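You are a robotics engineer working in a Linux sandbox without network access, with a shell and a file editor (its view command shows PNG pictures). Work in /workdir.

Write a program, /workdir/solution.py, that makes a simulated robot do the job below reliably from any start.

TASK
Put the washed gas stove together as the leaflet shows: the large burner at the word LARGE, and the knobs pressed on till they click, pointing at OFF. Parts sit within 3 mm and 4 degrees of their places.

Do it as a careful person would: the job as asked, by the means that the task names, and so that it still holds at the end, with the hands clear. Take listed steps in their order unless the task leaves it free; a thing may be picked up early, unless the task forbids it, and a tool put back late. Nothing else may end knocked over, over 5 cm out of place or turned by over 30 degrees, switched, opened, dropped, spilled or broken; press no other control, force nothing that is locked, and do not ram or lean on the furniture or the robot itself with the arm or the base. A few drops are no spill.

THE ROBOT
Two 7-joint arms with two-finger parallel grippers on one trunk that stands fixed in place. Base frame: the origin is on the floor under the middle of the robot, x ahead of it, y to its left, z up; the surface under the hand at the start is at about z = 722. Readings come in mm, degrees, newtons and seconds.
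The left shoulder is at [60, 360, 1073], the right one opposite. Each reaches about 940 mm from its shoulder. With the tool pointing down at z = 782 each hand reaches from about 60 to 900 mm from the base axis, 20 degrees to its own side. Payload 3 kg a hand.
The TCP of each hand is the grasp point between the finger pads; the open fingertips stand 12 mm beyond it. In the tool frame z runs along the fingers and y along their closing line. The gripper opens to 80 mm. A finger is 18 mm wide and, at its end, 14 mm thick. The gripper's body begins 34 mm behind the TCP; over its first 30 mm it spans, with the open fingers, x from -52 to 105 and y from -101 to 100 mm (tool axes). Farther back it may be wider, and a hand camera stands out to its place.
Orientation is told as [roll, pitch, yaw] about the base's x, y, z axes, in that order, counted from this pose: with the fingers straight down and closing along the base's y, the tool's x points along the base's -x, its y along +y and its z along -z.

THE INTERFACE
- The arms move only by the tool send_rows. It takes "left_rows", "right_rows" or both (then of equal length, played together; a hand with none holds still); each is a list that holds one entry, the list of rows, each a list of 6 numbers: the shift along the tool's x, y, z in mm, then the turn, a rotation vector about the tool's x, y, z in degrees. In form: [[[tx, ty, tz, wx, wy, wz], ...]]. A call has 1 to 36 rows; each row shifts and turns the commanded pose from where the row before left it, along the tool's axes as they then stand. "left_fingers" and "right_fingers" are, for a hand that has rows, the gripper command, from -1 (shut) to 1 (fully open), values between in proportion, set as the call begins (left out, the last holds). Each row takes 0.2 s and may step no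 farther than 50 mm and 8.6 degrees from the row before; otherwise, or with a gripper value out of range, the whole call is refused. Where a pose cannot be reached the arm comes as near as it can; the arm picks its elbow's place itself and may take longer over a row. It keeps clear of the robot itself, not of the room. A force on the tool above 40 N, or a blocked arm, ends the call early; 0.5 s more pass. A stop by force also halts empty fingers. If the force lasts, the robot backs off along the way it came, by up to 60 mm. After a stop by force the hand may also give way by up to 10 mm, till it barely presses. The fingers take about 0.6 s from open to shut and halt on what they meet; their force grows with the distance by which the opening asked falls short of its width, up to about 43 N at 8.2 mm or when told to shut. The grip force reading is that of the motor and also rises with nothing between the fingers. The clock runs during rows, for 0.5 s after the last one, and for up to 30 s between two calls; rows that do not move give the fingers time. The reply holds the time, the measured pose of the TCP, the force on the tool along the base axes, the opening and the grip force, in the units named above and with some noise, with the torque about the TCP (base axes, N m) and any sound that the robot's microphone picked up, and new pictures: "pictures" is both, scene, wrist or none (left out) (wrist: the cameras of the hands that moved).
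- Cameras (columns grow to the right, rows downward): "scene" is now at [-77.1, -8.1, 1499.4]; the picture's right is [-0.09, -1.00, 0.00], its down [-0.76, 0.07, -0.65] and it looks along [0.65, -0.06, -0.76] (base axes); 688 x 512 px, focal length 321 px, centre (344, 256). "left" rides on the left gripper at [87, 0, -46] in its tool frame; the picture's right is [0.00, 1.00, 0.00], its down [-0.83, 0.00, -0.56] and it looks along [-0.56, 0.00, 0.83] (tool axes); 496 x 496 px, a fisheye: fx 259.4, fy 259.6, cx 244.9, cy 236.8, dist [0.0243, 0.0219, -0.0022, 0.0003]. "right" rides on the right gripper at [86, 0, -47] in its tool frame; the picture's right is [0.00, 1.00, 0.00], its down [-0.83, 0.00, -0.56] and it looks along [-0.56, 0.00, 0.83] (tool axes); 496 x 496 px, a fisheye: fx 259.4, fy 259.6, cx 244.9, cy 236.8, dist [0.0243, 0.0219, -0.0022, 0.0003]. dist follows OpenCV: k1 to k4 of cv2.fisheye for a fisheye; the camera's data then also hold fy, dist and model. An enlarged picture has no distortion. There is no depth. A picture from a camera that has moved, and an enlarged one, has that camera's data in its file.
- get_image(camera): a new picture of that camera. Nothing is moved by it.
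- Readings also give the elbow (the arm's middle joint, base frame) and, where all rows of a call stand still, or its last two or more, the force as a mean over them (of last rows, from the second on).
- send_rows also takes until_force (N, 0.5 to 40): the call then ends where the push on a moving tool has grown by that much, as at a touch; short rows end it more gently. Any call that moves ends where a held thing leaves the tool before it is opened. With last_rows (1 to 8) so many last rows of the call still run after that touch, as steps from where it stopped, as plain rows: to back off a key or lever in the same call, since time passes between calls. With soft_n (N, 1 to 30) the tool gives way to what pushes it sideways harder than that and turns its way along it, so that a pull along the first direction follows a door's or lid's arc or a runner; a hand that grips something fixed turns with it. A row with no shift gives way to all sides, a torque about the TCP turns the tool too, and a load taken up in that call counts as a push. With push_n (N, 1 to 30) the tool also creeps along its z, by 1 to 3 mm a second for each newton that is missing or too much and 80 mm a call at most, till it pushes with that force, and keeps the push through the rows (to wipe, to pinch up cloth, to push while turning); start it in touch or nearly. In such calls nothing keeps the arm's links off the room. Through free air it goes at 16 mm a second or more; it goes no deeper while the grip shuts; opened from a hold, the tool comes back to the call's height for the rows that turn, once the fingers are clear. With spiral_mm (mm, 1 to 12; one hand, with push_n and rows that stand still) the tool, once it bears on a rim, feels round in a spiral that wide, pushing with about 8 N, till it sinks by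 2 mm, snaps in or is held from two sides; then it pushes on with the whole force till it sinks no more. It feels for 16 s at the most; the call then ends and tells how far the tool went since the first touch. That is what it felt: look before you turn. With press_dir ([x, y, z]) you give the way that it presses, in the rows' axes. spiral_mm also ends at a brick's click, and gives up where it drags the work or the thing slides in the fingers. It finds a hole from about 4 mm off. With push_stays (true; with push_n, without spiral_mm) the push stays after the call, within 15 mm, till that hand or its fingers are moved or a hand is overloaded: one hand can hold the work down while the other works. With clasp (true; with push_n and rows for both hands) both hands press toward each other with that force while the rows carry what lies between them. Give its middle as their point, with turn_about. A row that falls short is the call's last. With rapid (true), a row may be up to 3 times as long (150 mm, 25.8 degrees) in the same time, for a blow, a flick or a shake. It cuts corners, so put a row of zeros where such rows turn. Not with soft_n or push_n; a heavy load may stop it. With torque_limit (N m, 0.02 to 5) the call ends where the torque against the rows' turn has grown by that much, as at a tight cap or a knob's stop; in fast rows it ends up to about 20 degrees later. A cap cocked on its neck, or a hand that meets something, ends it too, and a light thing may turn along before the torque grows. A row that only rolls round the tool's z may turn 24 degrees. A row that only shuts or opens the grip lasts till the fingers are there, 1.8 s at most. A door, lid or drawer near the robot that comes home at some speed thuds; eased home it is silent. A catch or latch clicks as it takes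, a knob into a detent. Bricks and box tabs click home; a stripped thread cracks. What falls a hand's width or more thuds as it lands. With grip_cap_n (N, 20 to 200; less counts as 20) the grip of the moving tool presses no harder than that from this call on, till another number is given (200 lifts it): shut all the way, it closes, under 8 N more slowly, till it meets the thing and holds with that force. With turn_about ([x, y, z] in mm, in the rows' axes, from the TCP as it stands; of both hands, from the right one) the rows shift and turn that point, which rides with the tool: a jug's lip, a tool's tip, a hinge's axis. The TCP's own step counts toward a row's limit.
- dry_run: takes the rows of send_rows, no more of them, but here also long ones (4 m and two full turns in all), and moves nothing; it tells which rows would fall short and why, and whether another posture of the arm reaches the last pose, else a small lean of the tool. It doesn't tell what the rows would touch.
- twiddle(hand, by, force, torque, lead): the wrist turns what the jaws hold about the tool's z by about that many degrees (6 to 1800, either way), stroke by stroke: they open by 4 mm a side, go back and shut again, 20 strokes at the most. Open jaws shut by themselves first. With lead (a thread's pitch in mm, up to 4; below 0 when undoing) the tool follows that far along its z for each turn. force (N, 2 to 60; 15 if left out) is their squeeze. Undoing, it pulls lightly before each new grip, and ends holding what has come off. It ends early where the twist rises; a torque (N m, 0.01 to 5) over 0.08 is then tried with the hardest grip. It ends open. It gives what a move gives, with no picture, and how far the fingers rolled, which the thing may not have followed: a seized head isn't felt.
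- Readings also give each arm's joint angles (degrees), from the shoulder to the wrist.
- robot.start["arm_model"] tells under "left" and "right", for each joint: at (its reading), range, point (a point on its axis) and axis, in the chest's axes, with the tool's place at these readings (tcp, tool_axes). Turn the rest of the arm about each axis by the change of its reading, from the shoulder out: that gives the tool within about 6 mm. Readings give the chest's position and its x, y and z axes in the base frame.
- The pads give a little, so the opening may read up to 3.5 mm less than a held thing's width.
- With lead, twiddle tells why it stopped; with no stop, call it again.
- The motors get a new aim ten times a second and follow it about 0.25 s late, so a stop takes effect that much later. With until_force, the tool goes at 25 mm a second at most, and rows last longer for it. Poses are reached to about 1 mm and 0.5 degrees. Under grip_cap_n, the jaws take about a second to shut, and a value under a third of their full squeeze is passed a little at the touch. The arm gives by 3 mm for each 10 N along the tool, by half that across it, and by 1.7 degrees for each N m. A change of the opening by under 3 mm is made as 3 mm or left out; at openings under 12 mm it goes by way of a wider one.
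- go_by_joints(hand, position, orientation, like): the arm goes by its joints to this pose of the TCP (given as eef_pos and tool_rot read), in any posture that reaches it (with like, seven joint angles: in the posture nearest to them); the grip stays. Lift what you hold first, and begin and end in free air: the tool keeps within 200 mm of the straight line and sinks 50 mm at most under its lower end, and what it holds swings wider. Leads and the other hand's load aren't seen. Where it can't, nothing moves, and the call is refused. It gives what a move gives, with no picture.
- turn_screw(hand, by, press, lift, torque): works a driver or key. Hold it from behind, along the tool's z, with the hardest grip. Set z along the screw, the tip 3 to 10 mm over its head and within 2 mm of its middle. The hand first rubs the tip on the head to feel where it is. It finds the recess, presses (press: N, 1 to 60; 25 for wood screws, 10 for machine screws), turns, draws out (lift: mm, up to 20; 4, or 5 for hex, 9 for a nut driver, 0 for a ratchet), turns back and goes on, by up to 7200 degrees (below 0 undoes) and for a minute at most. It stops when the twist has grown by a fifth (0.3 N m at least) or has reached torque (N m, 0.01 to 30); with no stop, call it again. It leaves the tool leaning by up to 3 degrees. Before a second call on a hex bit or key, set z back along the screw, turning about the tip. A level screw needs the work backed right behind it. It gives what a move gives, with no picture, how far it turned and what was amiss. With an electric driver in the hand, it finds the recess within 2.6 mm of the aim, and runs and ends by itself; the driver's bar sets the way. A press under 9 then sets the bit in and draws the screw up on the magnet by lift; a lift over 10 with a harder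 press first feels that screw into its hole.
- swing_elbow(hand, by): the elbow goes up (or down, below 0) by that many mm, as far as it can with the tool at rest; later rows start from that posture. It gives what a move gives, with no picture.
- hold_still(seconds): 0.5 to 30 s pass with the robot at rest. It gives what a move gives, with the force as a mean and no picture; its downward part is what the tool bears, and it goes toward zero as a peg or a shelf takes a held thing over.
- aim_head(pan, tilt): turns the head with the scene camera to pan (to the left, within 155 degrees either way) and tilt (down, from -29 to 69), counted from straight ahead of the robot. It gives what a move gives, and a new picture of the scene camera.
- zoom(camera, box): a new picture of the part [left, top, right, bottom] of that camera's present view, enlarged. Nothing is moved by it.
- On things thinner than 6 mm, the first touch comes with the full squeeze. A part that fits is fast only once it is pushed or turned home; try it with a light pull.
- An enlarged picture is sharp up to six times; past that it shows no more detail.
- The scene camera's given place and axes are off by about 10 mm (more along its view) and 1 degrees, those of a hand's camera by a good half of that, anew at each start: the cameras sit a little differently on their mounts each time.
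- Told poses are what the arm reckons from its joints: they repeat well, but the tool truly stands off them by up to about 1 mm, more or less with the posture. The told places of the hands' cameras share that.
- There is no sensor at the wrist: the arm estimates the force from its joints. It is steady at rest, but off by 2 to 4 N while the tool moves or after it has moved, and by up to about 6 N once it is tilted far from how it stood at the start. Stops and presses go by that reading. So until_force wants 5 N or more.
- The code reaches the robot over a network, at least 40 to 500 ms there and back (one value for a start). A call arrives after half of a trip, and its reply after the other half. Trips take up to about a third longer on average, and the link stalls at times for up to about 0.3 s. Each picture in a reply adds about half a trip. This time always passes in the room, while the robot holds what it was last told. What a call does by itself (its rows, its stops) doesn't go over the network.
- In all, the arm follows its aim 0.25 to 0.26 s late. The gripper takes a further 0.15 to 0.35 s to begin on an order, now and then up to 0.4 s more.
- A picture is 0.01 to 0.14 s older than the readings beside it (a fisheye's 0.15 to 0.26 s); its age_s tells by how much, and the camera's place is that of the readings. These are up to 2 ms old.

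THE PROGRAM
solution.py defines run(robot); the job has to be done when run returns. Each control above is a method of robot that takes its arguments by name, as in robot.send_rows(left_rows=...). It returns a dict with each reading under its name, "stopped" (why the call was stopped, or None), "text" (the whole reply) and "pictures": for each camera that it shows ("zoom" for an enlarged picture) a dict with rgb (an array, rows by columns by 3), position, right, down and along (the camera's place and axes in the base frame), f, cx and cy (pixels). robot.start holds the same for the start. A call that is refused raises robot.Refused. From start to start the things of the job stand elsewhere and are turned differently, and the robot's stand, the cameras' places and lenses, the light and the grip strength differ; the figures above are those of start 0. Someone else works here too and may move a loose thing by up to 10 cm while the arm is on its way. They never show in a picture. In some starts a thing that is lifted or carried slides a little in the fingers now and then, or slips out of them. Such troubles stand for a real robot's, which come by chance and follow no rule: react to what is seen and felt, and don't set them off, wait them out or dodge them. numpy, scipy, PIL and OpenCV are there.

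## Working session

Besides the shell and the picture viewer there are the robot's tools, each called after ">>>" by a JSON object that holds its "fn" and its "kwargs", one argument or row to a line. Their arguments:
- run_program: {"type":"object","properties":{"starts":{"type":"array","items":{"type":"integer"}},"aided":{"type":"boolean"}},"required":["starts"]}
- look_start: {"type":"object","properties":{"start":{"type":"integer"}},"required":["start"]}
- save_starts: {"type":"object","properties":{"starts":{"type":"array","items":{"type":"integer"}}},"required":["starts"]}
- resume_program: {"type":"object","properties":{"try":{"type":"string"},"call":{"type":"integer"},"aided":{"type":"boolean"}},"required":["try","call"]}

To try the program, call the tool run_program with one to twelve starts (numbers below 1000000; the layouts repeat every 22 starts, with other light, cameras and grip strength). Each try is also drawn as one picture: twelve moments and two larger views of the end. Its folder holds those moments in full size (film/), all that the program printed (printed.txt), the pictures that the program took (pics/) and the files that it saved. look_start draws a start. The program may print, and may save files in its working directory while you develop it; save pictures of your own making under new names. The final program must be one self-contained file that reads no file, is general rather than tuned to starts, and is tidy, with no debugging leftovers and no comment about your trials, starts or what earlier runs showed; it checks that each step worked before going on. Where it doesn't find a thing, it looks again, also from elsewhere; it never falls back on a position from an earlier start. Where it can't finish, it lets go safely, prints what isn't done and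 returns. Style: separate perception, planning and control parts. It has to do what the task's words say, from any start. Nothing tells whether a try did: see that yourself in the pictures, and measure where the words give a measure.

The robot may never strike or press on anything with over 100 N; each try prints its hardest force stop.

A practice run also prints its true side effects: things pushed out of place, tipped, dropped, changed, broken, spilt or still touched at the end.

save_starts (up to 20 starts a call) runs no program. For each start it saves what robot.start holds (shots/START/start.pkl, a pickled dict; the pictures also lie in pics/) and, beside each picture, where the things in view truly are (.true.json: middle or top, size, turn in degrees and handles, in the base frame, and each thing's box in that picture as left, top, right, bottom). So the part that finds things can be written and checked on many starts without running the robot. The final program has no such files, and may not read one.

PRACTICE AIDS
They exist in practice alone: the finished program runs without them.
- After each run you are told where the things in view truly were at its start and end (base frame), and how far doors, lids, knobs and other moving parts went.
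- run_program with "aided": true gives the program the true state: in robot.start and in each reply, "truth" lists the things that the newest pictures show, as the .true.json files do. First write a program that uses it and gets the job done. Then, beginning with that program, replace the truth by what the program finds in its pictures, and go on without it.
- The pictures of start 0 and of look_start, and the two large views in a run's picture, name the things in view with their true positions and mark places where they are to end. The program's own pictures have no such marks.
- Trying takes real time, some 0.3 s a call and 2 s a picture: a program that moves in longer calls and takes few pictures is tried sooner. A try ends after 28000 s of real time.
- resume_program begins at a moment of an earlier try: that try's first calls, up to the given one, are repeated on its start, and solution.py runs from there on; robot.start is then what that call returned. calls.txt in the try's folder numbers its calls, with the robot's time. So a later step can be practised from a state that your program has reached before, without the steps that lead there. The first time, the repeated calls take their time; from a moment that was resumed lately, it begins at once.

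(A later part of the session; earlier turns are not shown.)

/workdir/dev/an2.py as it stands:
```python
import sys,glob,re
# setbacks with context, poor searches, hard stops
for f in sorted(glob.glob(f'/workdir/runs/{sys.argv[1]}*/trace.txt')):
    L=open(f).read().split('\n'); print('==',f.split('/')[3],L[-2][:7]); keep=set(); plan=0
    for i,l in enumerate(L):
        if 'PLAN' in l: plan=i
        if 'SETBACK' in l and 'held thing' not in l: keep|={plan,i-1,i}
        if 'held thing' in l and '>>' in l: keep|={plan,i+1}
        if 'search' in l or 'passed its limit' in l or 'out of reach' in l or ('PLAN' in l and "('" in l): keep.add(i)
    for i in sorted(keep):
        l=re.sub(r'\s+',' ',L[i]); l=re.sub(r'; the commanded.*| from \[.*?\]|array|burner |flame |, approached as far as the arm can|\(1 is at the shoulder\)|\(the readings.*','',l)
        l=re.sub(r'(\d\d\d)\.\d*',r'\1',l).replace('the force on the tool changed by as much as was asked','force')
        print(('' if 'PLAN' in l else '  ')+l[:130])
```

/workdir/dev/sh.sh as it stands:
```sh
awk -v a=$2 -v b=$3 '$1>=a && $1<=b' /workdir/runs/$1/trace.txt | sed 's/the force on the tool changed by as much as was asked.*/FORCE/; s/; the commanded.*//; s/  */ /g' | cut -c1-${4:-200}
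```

View /workdir/runs/031_start131/film.png

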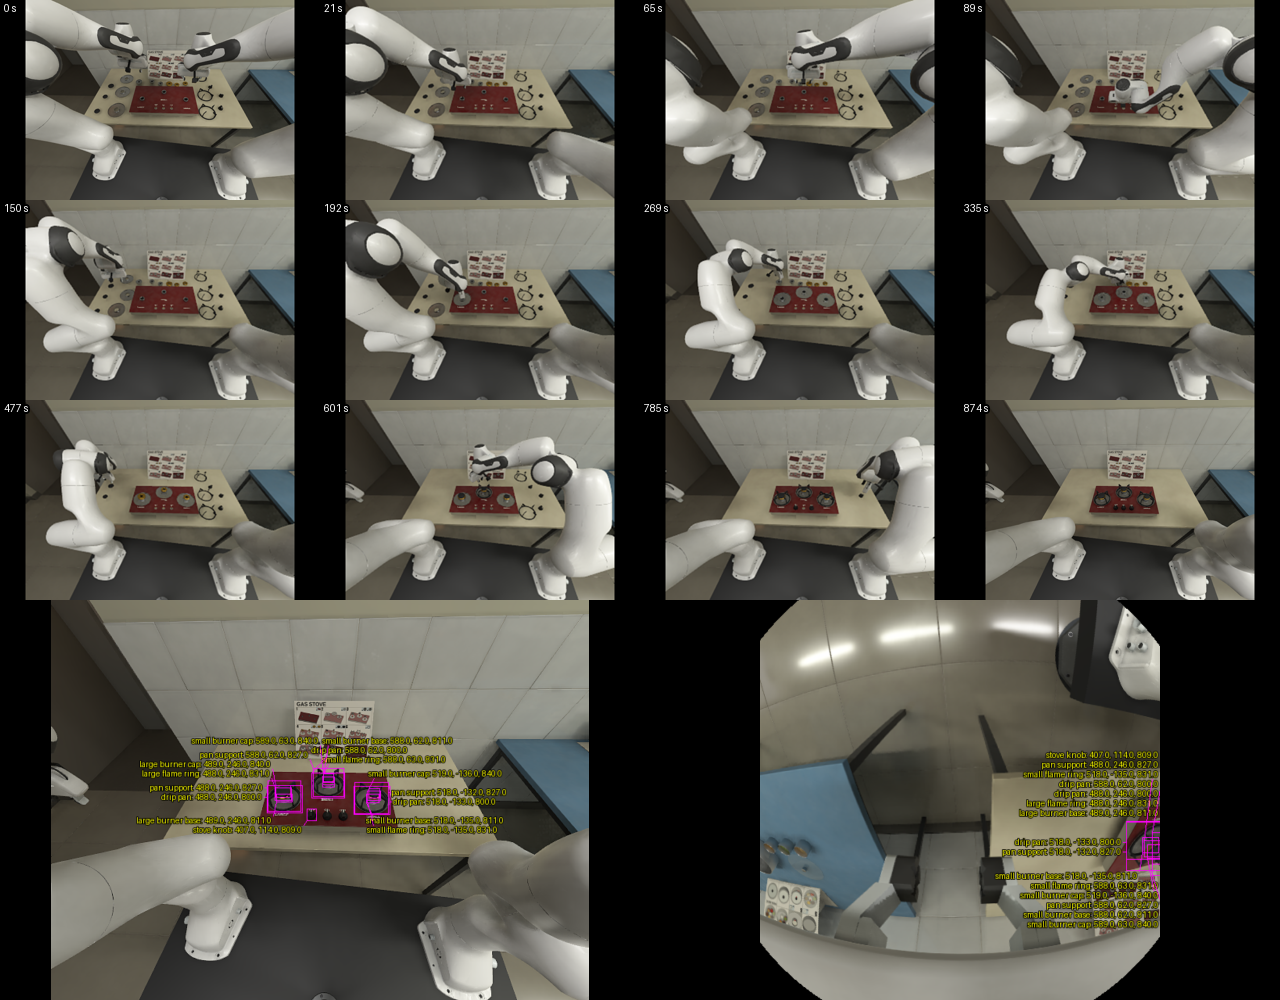

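```bash
cd /workdir/dev && grep -A9 "PLAN.*\(base\|ring\|cap\).*right burner" ../runs/031_start131/trace.txt | grep -v "routes\|take_stock" | cut -c1-150; echo; grep -A9 "PLAN.*\(base\|ring\|cap\).*middle burner" ../runs/031_start119/trace.txt | grep -v "routes\|take_stock"| cut -c1-150
```

```text
 291.2 PLAN left small burner base [785.9 212.5 720.4] pitch 0 cost 2 right burner
 304.4 #24 fit_resting small burner base 0.82+0.55 [-0.  -0.1  0.7][ 0.   0.1 -0. ]
 311.2 #25 fit_held 0.84+0.63 [-0.1 -0.2 -0. ][-0.  -0.1 -0. ]
 311.2 #26 fit_guide 0.50+0.59 [-1.  -0.7  0. ]
 317.0    felt True [ 0.1  0.  -0.1] [-1.3 -0.7 -2.3]
 320.2 #27 fit_resting small burner base 0.72+0.59 [ 0.3 -0.2 -1. ][-0.  -0.4  0. ]
 320.2 PLAN left small burner base [759.6 116.8 720.4] pitch 0 cost 6 middle burner
--
 360.7 PLAN right small flame ring [ 808.3 -148.7  720.4] pitch 0 cost 11 right burner
 373.6 #34 fit_resting small flame ring 0.82+0.62 [ 0.1 -0.1 -0.2][-0.1  0.4 -0. ]
 379.4 #35 fit_held 0.92+0.59 [-0.8 -0.1  0. ][0.  0.1 0. ]
 379.4 #36 fit_guide 0.83+0.61 [-0.4 -0.6 -0.4]
 384.2    felt True [ 0.  -0.4 -0.2] [0.9 0.4 1. ]
 387.4 #37 fit_resting small flame ring 0.81+0.65 [ 0.  -0.7 -0. ][ 0.2 -0.1 -0. ]
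 387.4 PLAN right small flame ring [778.2 -59.8 720.4] pitch 0 cost 20 middle burner
--
 498.5 PLAN left small burner cap [534.7 645.1 720.4] pitch 0 cost 11 right burner
 510.7 #54 fit_resting small burner cap 0.89+0.65 [ 0.3 -0.8 -0.9][ 0.1  0.1 -0. ]
 521.6 #55 fit_held 0.91+0.68 [-0.6 -0.3  0. ][0. 0. 0.]
 521.6 #56 fit_guide 0.57+0.54 [-1.1 -1.3 -0.1]
 526.6    felt True [-0.  -1.2 -0. ] [-1.6  0.3 -1.7]
 529.8 #57 fit_resting small burner cap 0.71+0.53 [ 1.   0.8 -0.6][-0.3  0.5  0. ]
 529.8 PLAN left small burner cap [363.7 638.6 720.4] pitch 0 cost 10 middle burner

 366.1 PLAN left small burner base [854.8 252.3 720.2] pitch 10 cost 83 middle burner
 382.4 #27 fit_resting small burner base 0.82+0.64 [ 0.4 -0.2 -0.2][-0. -0.  0.]
 391.9 #28 fit_held 0.86+0.58 [-0.5  0.2 -0. ][ 0.  -0.1 -0. ]
 391.9 #29 fit_guide 0.71+0.60 [ 0.4  0.2 -0.1]
 398.5    felt True [0.2 0.8 0.5] [-1.1  0.8 -0.3]
 402.2 #30 fit_resting small burner base 0.82+0.67 [0.1 0.6 0.1][-0.1  0.1 -0. ]
 413.4 PLAN right small flame ring [ 785.7 -207.9  720.2] pitch 0 cost 11 right burner
--
 480.8 PLAN right small flame ring [ 888.8 -291.2  720.2] pitch 18 cost 58 middle burner
 498.2 #42 fit_resting small flame ring 0.83+0.73 [ 0.  -0.5 -0.2][-0.  -0.1 -0. ]
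 507.9 #43 fit_held 0.87+0.63 [-0.5  0.   0. ][-0.   0.1 -0.2]
 507.9 #44 fit_guide 0.72+0.61 [-0.2  1.4 -0.2]
 513.7    felt True [0.2 0.6 0.1] [ 0.2  1.3 -1.1]
 517.4 #45 fit_resting small flame ring 0.56+0.63 [-0.6  0.6 -0. ][-0.3  0.8  0. ]
 529.4 PLAN left small burner cap [710.9 231.2 720.2] pitch 0 cost 15 middle burner
 544.7 #47 fit_resting small burner cap 0.83+0.58 [-0.3 -0.5 -0. ][-0.5  0.4  0. ]
 554.1 #48 fit_held 0.90+0.66 [-1.5 -0.   1.6][ 0.2 -0.4  0. ]
 554.1 #49 fit_guide 0.78+0.63 [ 0.   1.3 -0.2]
 560.0    felt True [-0.  -0.2  0. ] [-0.2 -2.1 -1.1]
 563.8 #50 fit_resting small burner cap 0.91+0.61 [ 0.2  0.4 -0.3][ 0.3 -0.   0. ]
 563.8 PLAN left large burner cap [390.2 540.  720.2] pitch 0 cost 10 left burner
```

>>> {"fn": "run_program", "kwargs": {
  "starts": [132,133,134,135,136,137,138,139,140,141,142,143]
}}

```text
start 132: the program ran to its end; ended at 830 s after 422 calls; force stops 1, the hardest at 40 N; side effects: none; picture: runs/032_start132/film.png
truly, at the start (base frame, mm): drip pan middle [380.0, 336.0, 733.0], turned -90.0 degrees; large burner base middle [799.0, 230.0, 742.0], turned -93.0 degrees; large flame ring middle [763.0, -74.0, 734.0], turned 156.0 degrees; large burner cap middle [529.0, 562.0, 734.0], turned 88.0 degrees; pan support middle [400.0, -453.0, 757.0], turned -147.0 degrees; drip pan middle [592.0, 419.0, 733.0], turned -179.0 degrees; small burner base middle [793.0, 132.0, 742.0], turned -97.0 degrees; small flame ring middle [824.0, -207.0, 734.0], turned -114.0 degrees; small burner cap middle [436.0, 478.0, 734.0], turned -20.0 degrees; pan support middle [611.0, -476.0, 757.0], turned -78.0 degrees; drip pan middle [814.0, 434.0, 733.0], turned 16.0 degrees; small burner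 base middle [792.0, 39.0, 742.0], turned -96.0 degrees; small flame ring middle [921.0, -224.0, 734.0], turned -14.0 degrees; small burner cap middle [626.0, 600.0, 734.0], turned -106.0 degrees; pan support middle [810.0, -479.0, 757.0], turned -154.0 degrees; stove knob middle [363.0, -636.0, 740.0], turned -96.0 degrees
truly, at the end (base frame, mm): drip pan middle [491.0, 151.0, 805.0], turned -118.0 degrees; large burner base middle [490.0, 150.0, 816.0], turned -136.0 degrees; large flame ring middle [490.0, 150.0, 836.0], turned 113.0 degrees; large burner cap middle [490.0, 150.0, 845.0], turned 45.0 degrees; pan support middle [583.0, -36.0, 832.0], turned -88.0 degrees; drip pan middle [583.0, -37.0, 805.0], turned 138.0 degrees; small burner base middle [504.0, -230.0, 816.0], turned -155.0 degrees; small flame ring middle [504.0, -230.0, 836.0], turned -112.0 degrees; small burner cap middle [504.0, -231.0, 845.0], turned -92.0 degrees; pan support middle [505.0, -229.0, 832.0], turned -88.0 degrees; drip pan middle [505.0, -230.0, 805.0], turned -41.0 degrees; small burner base middle [582.0, -37.0, 816.0], turned -110.0 degrees; small flame ring middle [581.0, -38.0, 836.0], turned -13.0 degrees; small burner cap middle [582.0, -38.0, 845.0], turned -164.0 degrees; pan support middle [491.0, 150.0, 832.0], turned -88.0 degrees; stove knob middle [408.0, -109.0, 814.0], turned -87.0 degrees
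The stove is put together.

start 133: the program ran to its end; ended at 967 s after 406 calls; force stops 0; side effects: none; picture: runs/032_start133/film.png
truly, at the start (base frame, mm): drip pan middle [365.0, 328.0, 724.0], turned -80.0 degrees; large burner base middle [748.0, 285.0, 734.0], turned 104.0 degrees; large flame ring middle [806.0, -31.0, 726.0], turned -75.0 degrees; large burner cap middle [397.0, 499.0, 725.0], turned 169.0 degrees; pan support middle [483.0, -428.0, 748.0], turned -95.0 degrees; drip pan middle [567.0, 367.0, 724.0], turned -75.0 degrees; small burner base middle [733.0, 170.0, 734.0], turned -52.0 degrees; small flame ring middle [796.0, -134.0, 726.0], turned 60.0 degrees; small burner cap middle [464.0, 604.0, 725.0], turned -98.0 degrees; pan support middle [672.0, -395.0, 748.0], turned -76.0 degrees; drip pan middle [791.0, 477.0, 724.0], turned -160.0 degrees; small burner base middle [750.0, 75.0, 734.0], turned -90.0 degrees; small flame ring middle [850.0, -214.0, 726.0], turned -92.0 degrees; small burner cap middle [569.0, 518.0, 725.0], turned -140.0 degrees; pan support middle [878.0, -453.0, 748.0], turned -161.0 degrees; stove knob middle [450.0, -591.0, 732.0], turned -83.0 degrees
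truly, at the end (base frame, mm): drip pan middle [599.0, -20.0, 796.0], turned -70.0 degrees; large burner base middle [483.0, 153.0, 808.0], turned 68.0 degrees; large flame ring middle [483.0, 153.0, 828.0], turned -50.0 degrees; large burner cap middle [483.0, 153.0, 836.0], turned 119.0 degrees; pan support middle [547.0, -221.0, 823.0], turned -80.0 degrees; drip pan middle [547.0, -222.0, 796.0], turned -125.0 degrees; small burner base middle [547.0, -222.0, 808.0], turned 3.0 degrees; small flame ring middle [547.0, -222.0, 828.0], turned -51.0 degrees; small burner cap middle [547.0, -222.0, 836.0], turned -178.0 degrees; pan support middle [599.0, -19.0, 823.0], turned -80.0 degrees; drip pan middle [483.0, 152.0, 796.0], turned 165.0 degrees; small burner base middle [599.0, -21.0, 808.0], turned -20.0 degrees; small flame ring middle [599.0, -21.0, 828.0], turned -68.0 degrees; small burner cap middle [599.0, -21.0, 836.0], turned 170.0 degrees; pan support middle [483.0, 153.0, 823.0], turned -80.0 degrees; stove knob middle [436.0, -114.0, 805.0], turned -80.0 degrees
The stove is put together.

start 134: the program ran to its end; ended at 863 s after 426 calls; force stops 0; side effects: none; picture: runs/032_start134/film.png
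truly, at the start (base frame, mm): drip pan middle [267.0, 636.0, 726.0], turned -94.0 degrees; large burner base middle [663.0, 546.0, 736.0], turned 73.0 degrees; large flame ring middle [721.0, 248.0, 728.0], turned -89.0 degrees; large burner cap middle [367.0, 820.0, 728.0], turned -72.0 degrees; pan support middle [446.0, -175.0, 750.0], turned -81.0 degrees; drip pan middle [466.0, 627.0, 726.0], turned -77.0 degrees; small burner base middle [674.0, 440.0, 736.0], turned -84.0 degrees; small flame ring middle [749.0, 88.0, 728.0], turned -168.0 degrees; small burner cap middle [610.0, 864.0, 728.0], turned 8.0 degrees; pan support middle [632.0, -131.0, 750.0], turned -76.0 degrees; drip pan middle [688.0, 730.0, 726.0], turned 1.0 degrees; small burner base middle [702.0, 355.0, 736.0], turned -22.0 degrees; small flame ring middle [885.0, 76.0, 728.0], turned 96.0 degrees; small burner cap middle [481.0, 877.0, 728.0], turned 132.0 degrees; pan support middle [869.0, -173.0, 750.0], turned 91.0 degrees; stove knob middle [481.0, -305.0, 734.0], turned 73.0 degrees
truly, at the end (base frame, mm): drip pan middle [492.0, 54.0, 798.0], turned 174.0 degrees; large burner base middle [405.0, 425.0, 810.0], turned 71.0 degrees; large flame ring middle [405.0, 425.0, 830.0], turned 15.0 degrees; large burner cap middle [405.0, 425.0, 839.0], turned -116.0 degrees; pan support middle [406.0, 424.0, 825.0], turned 13.0 degrees; drip pan middle [531.0, 259.0, 798.0], turned -94.0 degrees; small burner base middle [492.0, 54.0, 810.0], turned -26.0 degrees; small flame ring middle [492.0, 54.0, 830.0], turned -106.0 degrees; small burner cap middle [492.0, 54.0, 839.0], turned -69.0 degrees; pan support middle [532.0, 258.0, 825.0], turned -77.0 degrees; drip pan middle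 [405.0, 424.0, 798.0], turned -17.0 degrees; small burner base middle [531.0, 258.0, 810.0], turned 51.0 degrees; small flame ring middle [530.0, 257.0, 830.0], turned -116.0 degrees; small burner cap middle [530.0, 258.0, 839.0], turned 70.0 degrees; pan support middle [492.0, 55.0, 825.0], turned 103.0 degrees; stove knob middle [344.0, 281.0, 808.0], turned -76.0 degrees
Setback: the right arm can't reach a place to look from.
The stove is put together.

start 135: the program ran to its end; ended at 1081 s after 544 calls; force stops 0; side effects: none; picture: runs/032_start135/film.png
truly, at the start (base frame, mm): drip pan middle [508.0, 578.0, 718.0], turned -179.0 degrees; large burner base middle [884.0, 153.0, 727.0], turned -14.0 degrees; large flame ring middle [810.0, -152.0, 719.0], turned -160.0 degrees; large burner cap middle [678.0, 508.0, 719.0], turned -29.0 degrees; pan support middle [416.0, -395.0, 742.0], turned -77.0 degrees; drip pan middle [612.0, 380.0, 718.0], turned -7.0 degrees; small burner base middle [842.0, 60.0, 727.0], turned 72.0 degrees; small flame ring middle [850.0, -323.0, 719.0], turned 1.0 degrees; small burner cap middle [475.0, 342.0, 719.0], turned -70.0 degrees; pan support middle [616.0, -423.0, 742.0], turned -100.0 degrees; drip pan middle [957.0, 335.0, 718.0], turned 152.0 degrees; small burner base middle [823.0, -47.0, 727.0], turned -105.0 degrees; small flame ring middle [767.0, -321.0, 719.0], turned -89.0 degrees; small burner cap middle [487.0, 432.0, 719.0], turned -83.0 degrees; pan support middle [858.0, -486.0, 742.0], turned 146.0 degrees; stove knob middle [367.0, -573.0, 725.0], turned 53.0 degrees
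truly, at the end (base frame, mm): drip pan middle [583.0, 161.0, 790.0], turned 130.0 degrees; large burner base middle [583.0, 161.0, 801.0], turned -21.0 degrees; large flame ring middle [583.0, 162.0, 821.0], turned 147.0 degrees; large burner cap middle [583.0, 162.0, 830.0], turned -46.0 degrees; pan support middle [583.0, 162.0, 817.0], turned -7.0 degrees; drip pan middle [537.0, -215.0, 790.0], turned -59.0 degrees; small burner base middle [645.0, -37.0, 801.0], turned 65.0 degrees; small flame ring middle [645.0, -37.0, 821.0], turned 24.0 degrees; small burner cap middle [536.0, -216.0, 830.0], turned -123.0 degrees; pan support middle [537.0, -214.0, 817.0], turned -97.0 degrees; drip pan middle [644.0, -36.0, 790.0], turned 119.0 degrees; small burner base middle [537.0, -215.0, 801.0], turned -97.0 degrees; small flame ring middle [536.0, -215.0, 821.0], turned 174.0 degrees; small burner cap middle [646.0, -38.0, 830.0], turned -121.0 degrees; pan support middle [644.0, -35.0, 817.0], turned 173.0 degrees; stove knob middle [460.0, -80.0, 799.0], turned -97.0 degrees
Setback: the right arm was stopped (stopped in row 4 (right hand): the held thing left the tool; the commanded pose is now the measured one).
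Setback: the left arm was stopped (stopped in row 13 (left hand): the held thing left the tool; the commanded pose is now the measured one).
Setback: the right arm was stopped (stopped in row 8 (right hand): the held thing left the tool; the commanded pose is now the measured one).
The stove is put together.

start 136: the program ran to its end; ended at 1068 s after 497 calls; force stops 1, the hardest at 56 N; side effects: none; picture: runs/032_start136/film.png
truly, at the start (base frame, mm): drip pan middle [533.0, 391.0, 721.0], turned -107.0 degrees; large burner base middle [838.0, 171.0, 731.0], turned -101.0 degrees; large flame ring middle [750.0, -192.0, 723.0], turned 180.0 degrees; large burner cap middle [578.0, 597.0, 723.0], turned 80.0 degrees; pan support middle [339.0, -400.0, 745.0], turned 48.0 degrees; drip pan middle [711.0, 335.0, 721.0], turned -108.0 degrees; small burner base middle [818.0, 84.0, 731.0], turned 169.0 degrees; small flame ring middle [680.0, -382.0, 723.0], turned 167.0 degrees; small burner cap middle [863.0, 496.0, 723.0], turned 18.0 degrees; pan support middle [533.0, -411.0, 745.0], turned 74.0 degrees; drip pan middle [936.0, 299.0, 721.0], turned -109.0 degrees; small burner base middle [823.0, -1.0, 731.0], turned -18.0 degrees; small flame ring middle [723.0, -309.0, 723.0], turned -129.0 degrees; small burner cap middle [749.0, 576.0, 723.0], turned 93.0 degrees; pan support middle [755.0, -544.0, 745.0], turned 13.0 degrees; stove knob middle [266.0, -547.0, 729.0], turned -168.0 degrees
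truly, at the end (base frame, mm): drip pan middle [562.0, 173.0, 793.0], turned -119.0 degrees; large burner base middle [562.0, 174.0, 805.0], turned 36.0 degrees; large flame ring middle [562.0, 173.0, 825.0], turned 107.0 degrees; large burner cap middle [563.0, 174.0, 834.0], turned 37.0 degrees; pan support middle [602.0, -30.0, 820.0], turned -13.0 degrees; drip pan middle [477.0, -197.0, 793.0], turned -151.0 degrees; small burner base middle [477.0, -198.0, 805.0], turned 141.0 degrees; small flame ring middle [603.0, -30.0, 825.0], turned 139.0 degrees; small burner cap middle [603.0, -31.0, 834.0], turned -25.0 degrees; pan support middle [478.0, -197.0, 820.0], turned 77.0 degrees; drip pan middle [602.0, -30.0, 793.0], turned -122.0 degrees; small burner base middle [602.0, -31.0, 805.0], turned -16.0 degrees; small flame ring middle [477.0, -198.0, 825.0], turned 174.0 degrees; small burner cap middle [478.0, -197.0, 834.0], turned 21.0 degrees; pan support middle [561.0, 173.0, 820.0], turned 77.0 degrees; stove knob middle [430.0, 9.0, 803.0], turned -103.0 degrees
Setback: the pan support can't be made out in the fingers.
The stove is put together.

start 137: the program ran to its end; ended at 885 s after 418 calls; force stops 1, the hardest at 40 N; side effects: none; picture: runs/032_start137/film.png
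truly, at the start (base frame, mm): drip pan middle [388.0, 385.0, 729.0], turned -84.0 degrees; large burner base middle [752.0, 250.0, 738.0], turned 94.0 degrees; large flame ring middle [747.0, -92.0, 730.0], turned -104.0 degrees; large burner cap middle [587.0, 551.0, 730.0], turned -44.0 degrees; pan support middle [381.0, -459.0, 753.0], turned -168.0 degrees; drip pan middle [578.0, 374.0, 729.0], turned 170.0 degrees; small burner base middle [773.0, 153.0, 738.0], turned -113.0 degrees; small flame ring middle [759.0, -230.0, 730.0], turned -91.0 degrees; small burner cap middle [437.0, 520.0, 730.0], turned -123.0 degrees; pan support middle [607.0, -456.0, 753.0], turned -80.0 degrees; drip pan middle [877.0, 394.0, 729.0], turned -82.0 degrees; small burner base middle [782.0, 53.0, 738.0], turned -67.0 degrees; small flame ring middle [820.0, -499.0, 730.0], turned -148.0 degrees; small burner cap middle [337.0, 561.0, 730.0], turned 114.0 degrees; pan support middle [906.0, -355.0, 753.0], turned -12.0 degrees; stove knob middle [342.0, -666.0, 736.0], turned -142.0 degrees
truly, at the end (base frame, mm): drip pan middle [472.0, -215.0, 801.0], turned -145.0 degrees; large burner base middle [479.0, 165.0, 812.0], turned 78.0 degrees; large flame ring middle [480.0, 165.0, 832.0], turned -135.0 degrees; large burner cap middle [480.0, 165.0, 841.0], turned -89.0 degrees; pan support middle [561.0, -27.0, 828.0], turned -91.0 degrees; drip pan middle [478.0, 166.0, 801.0], turned 139.0 degrees; small burner base middle [561.0, -26.0, 812.0], turned -144.0 degrees; small flame ring middle [473.0, -213.0, 832.0], turned -77.0 degrees; small burner cap middle [561.0, -25.0, 841.0], turned 176.0 degrees; pan support middle [471.0, -215.0, 828.0], turned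 -91.0 degrees; drip pan middle [561.0, -27.0, 801.0], turned -114.0 degrees; small burner base middle [473.0, -214.0, 812.0], turned -143.0 degrees; small flame ring middle [561.0, -26.0, 832.0], turned -104.0 degrees; small burner cap middle [473.0, -213.0, 841.0], turned 23.0 degrees; pan support middle [478.0, 167.0, 828.0], turned -1.0 degrees; stove knob middle [382.0, -88.0, 810.0], turned -91.0 degrees
The stove is put together.

start 138: the program ran to its end; ended at 1150 s after 532 calls; force stops 0; side effects: none; picture: runs/032_start138/film.png
truly, at the start (base frame, mm): drip pan middle [492.0, 426.0, 733.0], turned -74.0 degrees; large burner base middle [792.0, 251.0, 742.0], turned -91.0 degrees; large flame ring middle [782.0, -63.0, 734.0], turned -89.0 degrees; large burner cap middle [381.0, 609.0, 734.0], turned 6.0 degrees; pan support middle [411.0, -424.0, 757.0], turned -83.0 degrees; drip pan middle [693.0, 411.0, 733.0], turned -84.0 degrees; small burner base middle [759.0, 173.0, 742.0], turned 4.0 degrees; small flame ring middle [783.0, -153.0, 734.0], turned -74.0 degrees; small burner cap middle [508.0, 588.0, 734.0], turned 98.0 degrees; pan support middle [602.0, -389.0, 757.0], turned -92.0 degrees; drip pan middle [928.0, 416.0, 733.0], turned -158.0 degrees; small burner base middle [785.0, 62.0, 742.0], turned -149.0 degrees; small flame ring middle [763.0, -247.0, 734.0], turned -45.0 degrees; small burner cap middle [690.0, 557.0, 734.0], turned 96.0 degrees; pan support middle [825.0, -423.0, 757.0], turned 88.0 degrees; stove knob middle [369.0, -564.0, 740.0], turned 144.0 degrees
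truly, at the end (base frame, mm): drip pan middle [507.0, 199.0, 805.0], turned -104.0 degrees; large burner base middle [506.0, 198.0, 816.0], turned -14.0 degrees; large flame ring middle [505.0, 198.0, 836.0], turned -127.0 degrees; large burner cap middle [505.0, 197.0, 845.0], turned -53.0 degrees; pan support middle [507.0, 199.0, 832.0], turned -1.0 degrees; drip pan middle [504.0, -181.0, 805.0], turned -147.0 degrees; small burner base middle [503.0, -181.0, 816.0], turned 63.0 degrees; small flame ring middle [590.0, 10.0, 836.0], turned -45.0 degrees; small burner cap middle [502.0, -182.0, 845.0], turned 23.0 degrees; pan support middle [504.0, -181.0, 832.0], turned -91.0 degrees; drip pan middle [590.0, 9.0, 805.0], turned 171.0 degrees; small burner base middle [590.0, 9.0, 816.0], turned -180.0 degrees; small flame ring middle [503.0, -182.0, 836.0], turned -107.0 degrees; small burner cap middle [591.0, 10.0, 845.0], turned 51.0 degrees; pan support middle [590.0, 9.0, 832.0], turned 179.0 degrees; stove knob middle [414.0, 75.0, 814.0], turned -90.0 degrees
Setback: the hand met something on its way to the drip pan.
Setback: the right arm was stopped (stopped in row 5 (right hand): the held thing left the tool; the commanded pose is now the measured one).
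Setback: the right arm was stopped (stopped in row 26 (right hand): the held thing left the tool; the commanded pose is now the measured one).
The stove is put together.

start 139: the program ran to its end; ended at 981 s after 433 calls; force stops 0; side effects: none; picture: runs/032_start139/film.png
truly, at the start (base frame, mm): drip pan middle [423.0, 491.0, 730.0], turned -88.0 degrees; large burner base middle [826.0, 409.0, 739.0], turned -65.0 degrees; large flame ring middle [811.0, 83.0, 731.0], turned -81.0 degrees; large burner cap middle [526.0, 743.0, 731.0], turned 85.0 degrees; pan support middle [455.0, -270.0, 754.0], turned -99.0 degrees; drip pan middle [632.0, 543.0, 730.0], turned -89.0 degrees; small burner base middle [779.0, 260.0, 739.0], turned 99.0 degrees; small flame ring middle [838.0, -96.0, 731.0], turned -79.0 degrees; small burner cap middle [610.0, 688.0, 731.0], turned -19.0 degrees; pan support middle [682.0, -304.0, 754.0], turned -87.0 degrees; drip pan middle [867.0, 609.0, 730.0], turned -54.0 degrees; small burner base middle [803.0, 173.0, 739.0], turned -87.0 degrees; small flame ring middle [822.0, -201.0, 731.0], turned 0.0 degrees; small burner cap middle [398.0, 675.0, 731.0], turned 153.0 degrees; pan support middle [933.0, -326.0, 754.0], turned 81.0 degrees; stove knob middle [476.0, -458.0, 737.0], turned 13.0 degrees
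truly, at the end (base frame, mm): drip pan middle [625.0, 121.0, 802.0], turned -116.0 degrees; large burner base middle [531.0, 307.0, 813.0], turned -77.0 degrees; large flame ring middle [532.0, 307.0, 833.0], turned -64.0 degrees; large burner cap middle [532.0, 308.0, 842.0], turned 41.0 degrees; pan support middle [548.0, -72.0, 829.0], turned -88.0 degrees; drip pan middle [532.0, 308.0, 802.0], turned -117.0 degrees; small burner base middle [624.0, 120.0, 813.0], turned -154.0 degrees; small flame ring middle [624.0, 120.0, 833.0], turned -46.0 degrees; small burner cap middle [547.0, -71.0, 842.0], turned -91.0 degrees; pan support middle [625.0, 121.0, 829.0], turned -88.0 degrees; drip pan middle [547.0, -72.0, 802.0], turned -111.0 degrees; small burner base middle [547.0, -72.0, 813.0], turned -24.0 degrees; small flame ring middle [547.0, -71.0, 833.0], turned -12.0 degrees; small burner cap middle [624.0, 121.0, 842.0], turned 81.0 degrees; pan support middle [532.0, 308.0, 829.0], turned 93.0 degrees; stove knob middle [447.0, 113.0, 811.0], turned -88.0 degrees
The stove is put together.

start 140: the program ran to its end; ended at 955 s after 417 calls; force stops 0; side effects: none; picture: runs/032_start140/film.png
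truly, at the start (base frame, mm): drip pan middle [333.0, 297.0, 731.0], turned -90.0 degrees; large burner base middle [716.0, 189.0, 741.0], turned -90.0 degrees; large flame ring middle [711.0, -173.0, 733.0], turned -67.0 degrees; large burner cap middle [275.0, 452.0, 733.0], turned -39.0 degrees; pan support middle [370.0, -453.0, 755.0], turned -89.0 degrees; drip pan middle [518.0, 306.0, 731.0], turned -86.0 degrees; small burner base middle [715.0, 53.0, 741.0], turned -63.0 degrees; small flame ring middle [717.0, -269.0, 733.0], turned 166.0 degrees; small burner cap middle [460.0, 449.0, 733.0], turned -121.0 degrees; pan support middle [577.0, -466.0, 755.0], turned -85.0 degrees; drip pan middle [826.0, 336.0, 731.0], turned 16.0 degrees; small burner base middle [718.0, -69.0, 741.0], turned 22.0 degrees; small flame ring middle [725.0, -382.0, 733.0], turned 86.0 degrees; small burner cap middle [644.0, 357.0, 733.0], turned -159.0 degrees; pan support middle [803.0, -544.0, 755.0], turned 40.0 degrees; stove knob middle [375.0, -656.0, 739.0], turned 54.0 degrees
truly, at the end (base frame, mm): drip pan middle [533.0, -69.0, 803.0], turned -88.0 degrees; large burner base middle [440.0, 118.0, 815.0], turned -44.0 degrees; large flame ring middle [440.0, 119.0, 835.0], turned -110.0 degrees; large burner cap middle [440.0, 119.0, 844.0], turned -97.0 degrees; pan support middle [456.0, -260.0, 830.0], turned -88.0 degrees; drip pan middle [442.0, 119.0, 803.0], turned -114.0 degrees; small burner base middle [456.0, -261.0, 815.0], turned -31.0 degrees; small flame ring middle [533.0, -68.0, 835.0], turned 123.0 degrees; small burner cap middle [456.0, -261.0, 844.0], turned 167.0 degrees; pan support middle [442.0, 118.0, 830.0], turned 2.0 degrees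; drip pan middle [456.0, -262.0, 803.0], turned -42.0 degrees; small burner base middle [533.0, -68.0, 815.0], turned -51.0 degrees; small flame ring middle [456.0, -261.0, 835.0], turned 149.0 degrees; small burner cap middle [533.0, -68.0, 844.0], turned 158.0 degrees; pan support middle [534.0, -68.0, 830.0], turned 92.0 degrees; stove knob middle [356.0, -75.0, 813.0], turned -88.0 degrees
The stove is put together.

start 141: the program ran to its end; ended at 1081 s after 559 calls; force stops 0; side effects: none; picture: runs/032_start141/film.png
truly, at the start (base frame, mm): drip pan middle [431.0, 334.0, 732.0], turned 168.0 degrees; large burner base middle [773.0, 116.0, 742.0], turned 99.0 degrees; large flame ring middle [800.0, -111.0, 734.0], turned -95.0 degrees; large burner cap middle [390.0, 541.0, 734.0], turned -69.0 degrees; pan support middle [442.0, -510.0, 756.0], turned -46.0 degrees; drip pan middle [609.0, 540.0, 732.0], turned 106.0 degrees; small burner base middle [855.0, 253.0, 742.0], turned -65.0 degrees; small flame ring middle [787.0, -207.0, 734.0], turned 42.0 degrees; small burner cap middle [711.0, 232.0, 734.0], turned 21.0 degrees; pan support middle [736.0, -436.0, 756.0], turned -177.0 degrees; drip pan middle [744.0, 370.0, 732.0], turned -78.0 degrees; small burner base middle [796.0, -10.0, 742.0], turned -12.0 degrees; small flame ring middle [889.0, -291.0, 734.0], turned -106.0 degrees; small burner cap middle [302.0, 515.0, 734.0], turned 36.0 degrees; pan support middle [913.0, -455.0, 756.0], turned 104.0 degrees; stove knob middle [492.0, -653.0, 740.0], turned 80.0 degrees
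truly, at the end (base frame, mm): drip pan middle [595.0, -63.0, 804.0], turned 132.0 degrees; large burner base middle [481.0, 111.0, 816.0], turned 49.0 degrees; large flame ring middle [481.0, 111.0, 836.0], turned -144.0 degrees; large burner cap middle [481.0, 111.0, 845.0], turned -134.0 degrees; pan support middle [596.0, -63.0, 831.0], turned 10.0 degrees; drip pan middle [481.0, 110.0, 804.0], turned 55.0 degrees; small burner base middle [543.0, -265.0, 816.0], turned -55.0 degrees; small flame ring middle [543.0, -265.0, 836.0], turned -99.0 degrees; small burner cap middle [595.0, -62.0, 845.0], turned 60.0 degrees; pan support middle [544.0, -264.0, 831.0], turned -171.0 degrees; drip pan middle [543.0, -264.0, 804.0], turned -125.0 degrees; small burner base middle [595.0, -63.0, 816.0], turned -78.0 degrees; small flame ring middle [595.0, -62.0, 836.0], turned -81.0 degrees; small burner cap middle [543.0, -265.0, 845.0], turned 140.0 degrees; pan support middle [482.0, 111.0, 831.0], turned 10.0 degrees; stove knob middle [410.0, -28.0, 814.0], turned -80.0 degrees
Setback: the left arm was stopped (stopped in row 4 (left hand): the held thing left the tool; the commanded pose is now the measured one).
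Setback: the right arm was stopped (stopped in row 25 (right hand): the held thing left the tool; the commanded pose is now the measured one).
Setback: the knob slipped out of the fingers.
The stove is put together.

start 142: the program ran to its end; ended at 958 s after 433 calls; force stops 0; side effects: none; picture: runs/032_start142/film.png
truly, at the start (base frame, mm): drip pan middle [401.0, 516.0, 732.0], turned -96.0 degrees; large burner base middle [600.0, 444.0, 741.0], turned 94.0 degrees; large flame ring middle [717.0, 50.0, 733.0], turned -108.0 degrees; large burner cap middle [391.0, 720.0, 733.0], turned 179.0 degrees; pan support middle [368.0, -276.0, 756.0], turned 173.0 degrees; drip pan middle [649.0, 696.0, 732.0], turned -9.0 degrees; small burner base middle [758.0, 282.0, 741.0], turned 81.0 degrees; small flame ring middle [705.0, -120.0, 733.0], turned 21.0 degrees; small burner cap middle [568.0, 547.0, 733.0], turned -85.0 degrees; pan support middle [545.0, -289.0, 756.0], turned -76.0 degrees; drip pan middle [814.0, 479.0, 732.0], turned -63.0 degrees; small burner base middle [742.0, 137.0, 741.0], turned -96.0 degrees; small flame ring middle [824.0, -199.0, 733.0], turned 87.0 degrees; small burner cap middle [478.0, 643.0, 733.0], turned -1.0 degrees; pan support middle [785.0, -350.0, 756.0], turned -63.0 degrees; stove knob middle [335.0, -386.0, 739.0], turned 95.0 degrees
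truly, at the end (base frame, mm): drip pan middle [553.0, 110.0, 804.0], turned -143.0 degrees; large burner base middle [476.0, 303.0, 815.0], turned 17.0 degrees; large flame ring middle [476.0, 303.0, 835.0], turned -81.0 degrees; large burner cap middle [476.0, 303.0, 844.0], turned 131.0 degrees; pan support middle [476.0, 304.0, 831.0], turned 177.0 degrees; drip pan middle [460.0, -76.0, 804.0], turned -86.0 degrees; small burner base middle [553.0, 109.0, 815.0], turned 49.0 degrees; small flame ring middle [553.0, 109.0, 835.0], turned -56.0 degrees; small burner cap middle [552.0, 109.0, 844.0], turned -131.0 degrees; pan support middle [461.0, -76.0, 831.0], turned -92.0 degrees; drip pan middle [476.0, 303.0, 804.0], turned -81.0 degrees; small burner base middle [459.0, -76.0, 815.0], turned -38.0 degrees; small flame ring middle [459.0, -76.0, 835.0], turned 115.0 degrees; small burner cap middle [459.0, -76.0, 844.0], turned -78.0 degrees; pan support middle [553.0, 110.0, 831.0], turned -2.0 degrees; stove knob middle [379.0, 182.0, 813.0], turned -92.0 degrees
The stove is put together.

start 143: the program ran to its end; ended at 992 s after 461 calls; force stops 0; side effects: none; picture: runs/032_start143/film.png
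truly, at the start (base frame, mm): drip pan middle [429.0, 592.0, 731.0], turned 0.0 degrees; large burner base middle [851.0, 468.0, 741.0], turned 119.0 degrees; large flame ring middle [750.0, 115.0, 733.0], turned -166.0 degrees; large burner cap middle [489.0, 812.0, 732.0], turned -87.0 degrees; pan support middle [345.0, -190.0, 755.0], turned -81.0 degrees; drip pan middle [616.0, 548.0, 731.0], turned -96.0 degrees; small burner base middle [764.0, 359.0, 741.0], turned 139.0 degrees; small flame ring middle [761.0, 24.0, 733.0], turned -87.0 degrees; small burner cap middle [661.0, 686.0, 732.0], turned -47.0 degrees; pan support middle [543.0, -207.0, 755.0], turned -87.0 degrees; drip pan middle [818.0, 652.0, 731.0], turned -104.0 degrees; small burner base middle [787.0, 227.0, 741.0], turned -74.0 degrees; small flame ring middle [691.0, -88.0, 733.0], turned -12.0 degrees; small burner cap middle [734.0, 510.0, 732.0], turned -11.0 degrees; pan support middle [808.0, -259.0, 755.0], turned -51.0 degrees; stove knob middle [270.0, -445.0, 739.0], turned -92.0 degrees
truly, at the end (base frame, mm): drip pan middle [457.0, -3.0, 803.0], turned -52.0 degrees; large burner base middle [502.0, 375.0, 815.0], turned 111.0 degrees; large flame ring middle [502.0, 375.0, 835.0], turned -142.0 degrees; large burner cap middle [502.0, 375.0, 843.0], turned -139.0 degrees; pan support middle [563.0, 176.0, 830.0], turned -7.0 degrees; drip pan middle [501.0, 375.0, 803.0], turned -117.0 degrees; small burner base middle [565.0, 176.0, 815.0], turned -123.0 degrees; small flame ring middle [565.0, 176.0, 835.0], turned -79.0 degrees; small burner cap middle [565.0, 176.0, 843.0], turned -100.0 degrees; pan support middle [502.0, 375.0, 830.0], turned -6.0 degrees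; drip pan middle [564.0, 176.0, 803.0], turned -136.0 degrees; small burner base middle [459.0, -2.0, 815.0], turned -123.0 degrees; small flame ring middle [459.0, -2.0, 835.0], turned -64.0 degrees; small burner cap middle [459.0, -2.0, 843.0], turned -92.0 degrees; pan support middle [457.0, -3.0, 830.0], turned -6.0 degrees; stove knob middle [388.0, 197.0, 813.0], turned -96.0 degrees
Setback: the left arm was stopped (stopped in row 8 (left hand): the held thing left the tool; the commanded pose is now the measured one).
The stove is put together.
```

```bash
cd /workdir/dev; python an2.py 032 | cut -c1-140; grep -c "heard: pop" ../runs/032_*/trace.txt | grep -v ":0"; for s in 132 136 137; do echo == $s; grep -n -B4 -A6 "force limit\|above 40\|exceeded\|too high\|backed off" ../runs/032_start$s/trace.txt | cut -c1-230 | head -24; done
```

```text
== 032_start132  830.0 
   679 >> stopped in row 8 (right hand): the force on the tool passed its limit at 40 N 
== 032_start133  966.9 
== 032_start134  863.1 
  
   67.5 SETBACK the right arm can't reach a place to look from
 379 PLAN left small ring [885 77.2 719] pitch 29 cost 17 ('pinch', ([828, 96.6, 719]))
== 032_start135 1080.8 
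 130 PLAN left drip pan [957 335 710] pitch 29 cost -88 ('hook', ([817, 339 , 710]))
 397 PLAN right small ring [ 767 -321 710] pitch 0 cost 22 right burner
   415 at [768, -321, 837] [0.1, 0.1, 122] F [0.2, 1.2, 0.2] o 14.4 [-32. 57. 46. 85. -46. 58. -97.]
   442 #39 search small ring 0.76+0.66 at [ 768 -320 710] tilt 0
 556 PLAN left large cap [678 507 710] pitch 0 cost 10 left burner
   573 at [708, 392, 866] [0.1, -0.1, -31.5] F [1.2, 0.4, -1.0] o 37.5 [ 34. 41. -41. 103 35. 49. -55.]
   614 #60 search large cap 1.00+0.91 at [689 419 709] tilt 0
 874 PLAN right knob [ 453 -626 710] pitch 0 cost 6 right spindle
   893 at [590, -519, 768] [-0.4, 0.1, 23.5] F [0.4, 0.1, -0.2] o 0.0 [ 11. 36. -25. 123 32. 27. -62.]
   928 #106 search knob 0.93+0.81 at [ 519 -572 709] tilt 0
== 032_start136 1067.4 
 177 PLAN left drip pan [938 297 714] pitch 18 cost -97 ('hook', ([798, 307, 714]))
 684 PLAN right pan support [ 339 -399 714] pitch 0 cost 3 middle burner
   700 >> stopped in row 1 (right hand): the force on the tool passed its limit at 56 N 
   706 #76 fit_held 0.35+0.15 [23.3 12.6 1.4][ 0.1 -15.2 -0.4]
   706 SETBACK the pan support can't be made out in the fingers
   762 #82 search pan support 0.26+-0.01 at [ 654 -243 863] tilt 115
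== 032_start137  884.4 
   827 >> stopped in row 7 (right hand): the force on the tool passed its limit at 40 N 
== 032_start138 1150.2 
 145 PLAN left drip pan [692 411 725] pitch 0 cost 11 right burner
   160 at [692, 410, 752] [-0.1, 0.3, -40.4] F [-1.7, 0.3, 1.1] o 71.0 [-18. 45. 14. 105 -18. 33. -34.]
   160 SETBACK the hand met something on its way to the drip pan
   174 #2 search drip pan 0.72+0.65 at [685 357 725] tilt 0
 221 PLAN left drip pan [685 357 725] pitch 0 cost -81 ('hook', ([686, 457, 725]))
 698 PLAN right pan support [ 823 -422 725] pitch 0 cost 3 middle burner
   715 at [790, -455, 919] [-0.2, -0.3, 43.3] F [-0.3, -1.1, 0.7] o 0.0 [ -8. 42. 1. 78. -1. 59. -50.]
   767 #77 search pan support 0.89+0.75 at [ 820 -430 725] tilt 0
 912 PLAN right knob [ 628 -639 725] pitch 0 cost 6 middle spindle
   934 at [477, -321, 875] [-0.1, 0.4, 141] F [0.0, 0.6, 0.2] o 0.0 [ -16. 0. 21. 153 -1. 26. -136]
   987 #104 search knob 0.92+0.78 at [ 533 -380 725] tilt 0
== 032_start139  981.3 
== 032_start140  955.0 
== 032_start141 1080.5 
 333 PLAN left small base [855 253 725] pitch 10 cost 82 right burner
   350 at [854, 252, 870] [-0.2, -9.8, -37.6] F [1.1, -1.3, 0.0] o 0.0 [ -0. 57. 12. 63. -5. 53. -29.]
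   394 #32 search small base 0.76+0.78 at [852 258 724] tilt 0
 841 PLAN right knob [ 492 -653 725] pitch 0 cost 8 left spindle
   860 at [581, -422, 874] [-0.3, 0.1, 51.6] F [-0.5, -0.8, -0.1] o 0.0 [ -6. 14. -1. 133 -0. 33. -58.]
   897 #104 search knob 0.89+0.60 at [ 581 -437 744] tilt 93
 897 PLAN right knob [ 581 -437 744] pitch 61 cost 451 ('tip', ([393, 24.7, 804]))
   917 routes 2 [ -2 -361 -7] [ 58 -361 -7] [ 58 -361 115] [-131 122 115]
   926 SETBACK the knob slipped out of the fingers
   986 #114 search knob 0.84+0.59 at [362 42. 796] tilt 0
== 032_start142  958.2 
== 032_start143  992.4 
 141 PLAN left drip pan [615 547 724] pitch 0 cost 14 right burner
   160 at [588, 463, 847] [-0.2, 0.1, -75.2] F [-0.5, -1.2, 0.1] o 0.0 [-16. 20. 5. 130 -3. 31. -84.]
   173 #3 search drip pan 0.75+0.62 at [609 529 724] tilt 0
 173 PLAN left drip pan [609 529 724] pitch 0 cost -40 ('hook', ([615, 588, 724]))
== 132
== 136
== 137
```

```bash
cd /workdir/dev && bash sh.sh 032_start132 650 692 170; echo; bash sh.sh 032_start137 810 838 170; echo; bash sh.sh 032_start136 683 850 200
```

```text
 651.3 #76 take_stock 1 seen; lost [] moved []
 651.3 PLAN right knob [ 666.4 -659.6 726.2] pitch 0 cost 10 middle spindle
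 656.9 #77 take_stock 1 seen; lost [] moved []
 663.6 #78 fit_resting knob 0.98+0.74 [ 0.4 0.4 -0.7][ 0.3 0.3 -0.3]
 665.2 routes 3 [ 126 -625 -13] [ 126 -430 -13] [ 126 -430 78] [-122 -279 78] [-122 0 78] [-102 0 78]
 675.3 #79 fit_held 0.99+0.70 [-0.9 -0.3 -0. ][ 0. -0. 0.1]
 675.3 #80 fit_guide 0.92+0.64 [-0.2 -0.8 0. ]
 679.8 >> stopped in row 8 (right hand): the force on the tool passed its limit at 40 N (the readings are from after the stop)
 679.8 at [405.3, -44.5, 840.9] [0.0, 0.4, 2.3] F [-1.5, -0.4, 2.2] o 11.2 [-76. -24. 123. 141. 41. 32. 11.]
 679.8 felt False [ 0.6 0.1 11.2] [-1.5 -0.4 2.2]
 686.6 >> the right tool went since the first touch: [-0.8, 0.4, 0.2]
 686.6 >> stopped in row 10 (right hand): it sank and bears again, or is held from two sides
 686.6 at [404.3, -44.4, 830.0] [0.2, -0.1, 2.2] F [-0.7, 0.5, 2.8] o 11.2 [-77. -26. 126. 141. 44. 31. 9.]
 689.2 >> heard: snap
 689.2 at [404.8, -44.5, 828.9] [0.2, 0.1, 2.2] F [-2.8, -0.6, 13.6] o 11.2 [-78. -26. 126. 141. 45. 31. 9.]
 690.4 at [404.8, -44.5, 828.9] [0.2, 0.1, 2.2] F [-2.5, -0.2, 11.4] o 11.2 [-78. -26. 126. 141. 45. 31. 9.]

 819.8 #89 fit_held 0.99+0.78 [ 0.9 -0.1 -0. ][-0. 0. 0.3]
 819.8 #90 fit_guide 0.94+0.78 [-0.1 0.1 0. ]
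 825.3 >> stopped in row 9 (right hand): FORCE
 825.3 at [383.3, -87.1, 837.6] [0.0, -0.1, -0.5] F [-2.0, 0.0, -0.6] o 11.2 [ 19. 8. 19. 152. -8. 21. 46.]
 825.3 felt False [ 0.1 0.3 12.9] [-2. 0. -0.6]
 827.4 >> the right tool went since the first touch: [-0.6, -0.9, -0.7]
 827.4 >> stopped in row 7 (right hand): the force on the tool passed its limit at 40 N (the readings are from after the stop)
 827.4 at [383.0, -87.9, 836.7] [0.0, 0.1, -0.6] F [-1.4, 1.4, -1.1] o 11.2 [ 19. 8. 19. 152. -8. 21. 46.]
 829.9 at [403.0, -86.7, 870.8] [0.0, 0.1, -1.1] F [-3.0, 2.6, -0.9] o 11.2 [ 18. 4. 20. 149. -3. 27. 42.]
 829.9 #91 fit_held 0.96+0.76 [-0.2 -0.5 -0. ][ 0. 0. -0.]
 829.9 #92 fit_guide 0.94+0.78 [ 0.1 -0.2 0. ]
 835.2 >> stopped in row 8 (right hand): FORCE
 835.2 at [383.4, -87.3, 836.8] [0.0, 0.1, -0.6] F [-2.7, -0.3, 0.6] o 11.2 [ 19. 8. 20. 152. -8. 21. 46.]
 835.2 felt False [ 0.1 -0.1 12.1] [-2.7 -0.3 0.6]

 684.2 #73 fit_resting pan support 0.83+0.63 [ 0.2 0.5 -0.2][ 0.2 -0.1 0.2]
 684.2 PLAN right pan support [ 339.3 -399.8 714.5] pitch 0 cost 3 middle burner
 690.2 #74 take_stock 3 seen; lost [] moved []
 698.2 #75 fit_resting pan support 0.84+0.68 [-0.3 -0.1 -0.5][ 0.1 -0.2 -0. ]
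 700.0 >> stopped in row 1 (right hand): the force on the tool passed its limit at 56 N (the readings are from after the stop)
 700.0 at [386.4, -397.0, 771.1] [0.2, -0.1, 2.9] F [0.5, 1.1, -2.6] o 4.9 [ 1. 14. -1. 165. 25. 1. -28.]
 700.0 routes 2 [ -64 -405 15] [ 86 -405 15] [ 86 -405 140] [ 99 34 140]
 706.7 #76 fit_held 0.35+0.15 [23.3 12.6 1.4][ 0.1 -15.2 -0.4]
 706.7 SETBACK the pan support can't be made out in the fingers
 706.7 routes 1 [ 210 -259 140] [ 296 -259 140]
 721.9 felt True [0. 0.2 0.1] [ 0.2 1.7 -0.6]
 730.1 #77 fit_resting pan support 0.72+0.65 [ 0.3 -0.1 -0.1][-0.1 -0.2 -0.1]
 733.7 #78 fit_resting pan support 0.72+0.60 [0.2 0.6 0. ][-0.2 0.2 0.2]
 738.8 #79 fit_resting small burner cap 0.58+0.66 [-0.6 -1.9 0.4][ 0.5 -0.4 0. ]
 743.1 #80 fit_resting small burner cap 0.73+0.69 [-0.4 -0.7 0. ][-0.2 0.4 0. ]
 746.0 #81 fit_resting large burner cap 0.71+0.58 [-0.2 0.7 0.1][ 0.4 -0.2 -0. ]
 762.4 #82 search pan support 0.26+-0.01 at [ 654.3 -243. 863.4] from [ 735. -369.3 714.5] tilt 115
 811.7 #83 take_stock 0 seen; lost ['pan support'] moved []
 838.8 #84 take_stock 4 seen; lost [] moved [('pan support', 397)]
 838.8 PLAN right pan support [ 338.9 -400. 714.5] pitch 0 cost 10 middle burner
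```

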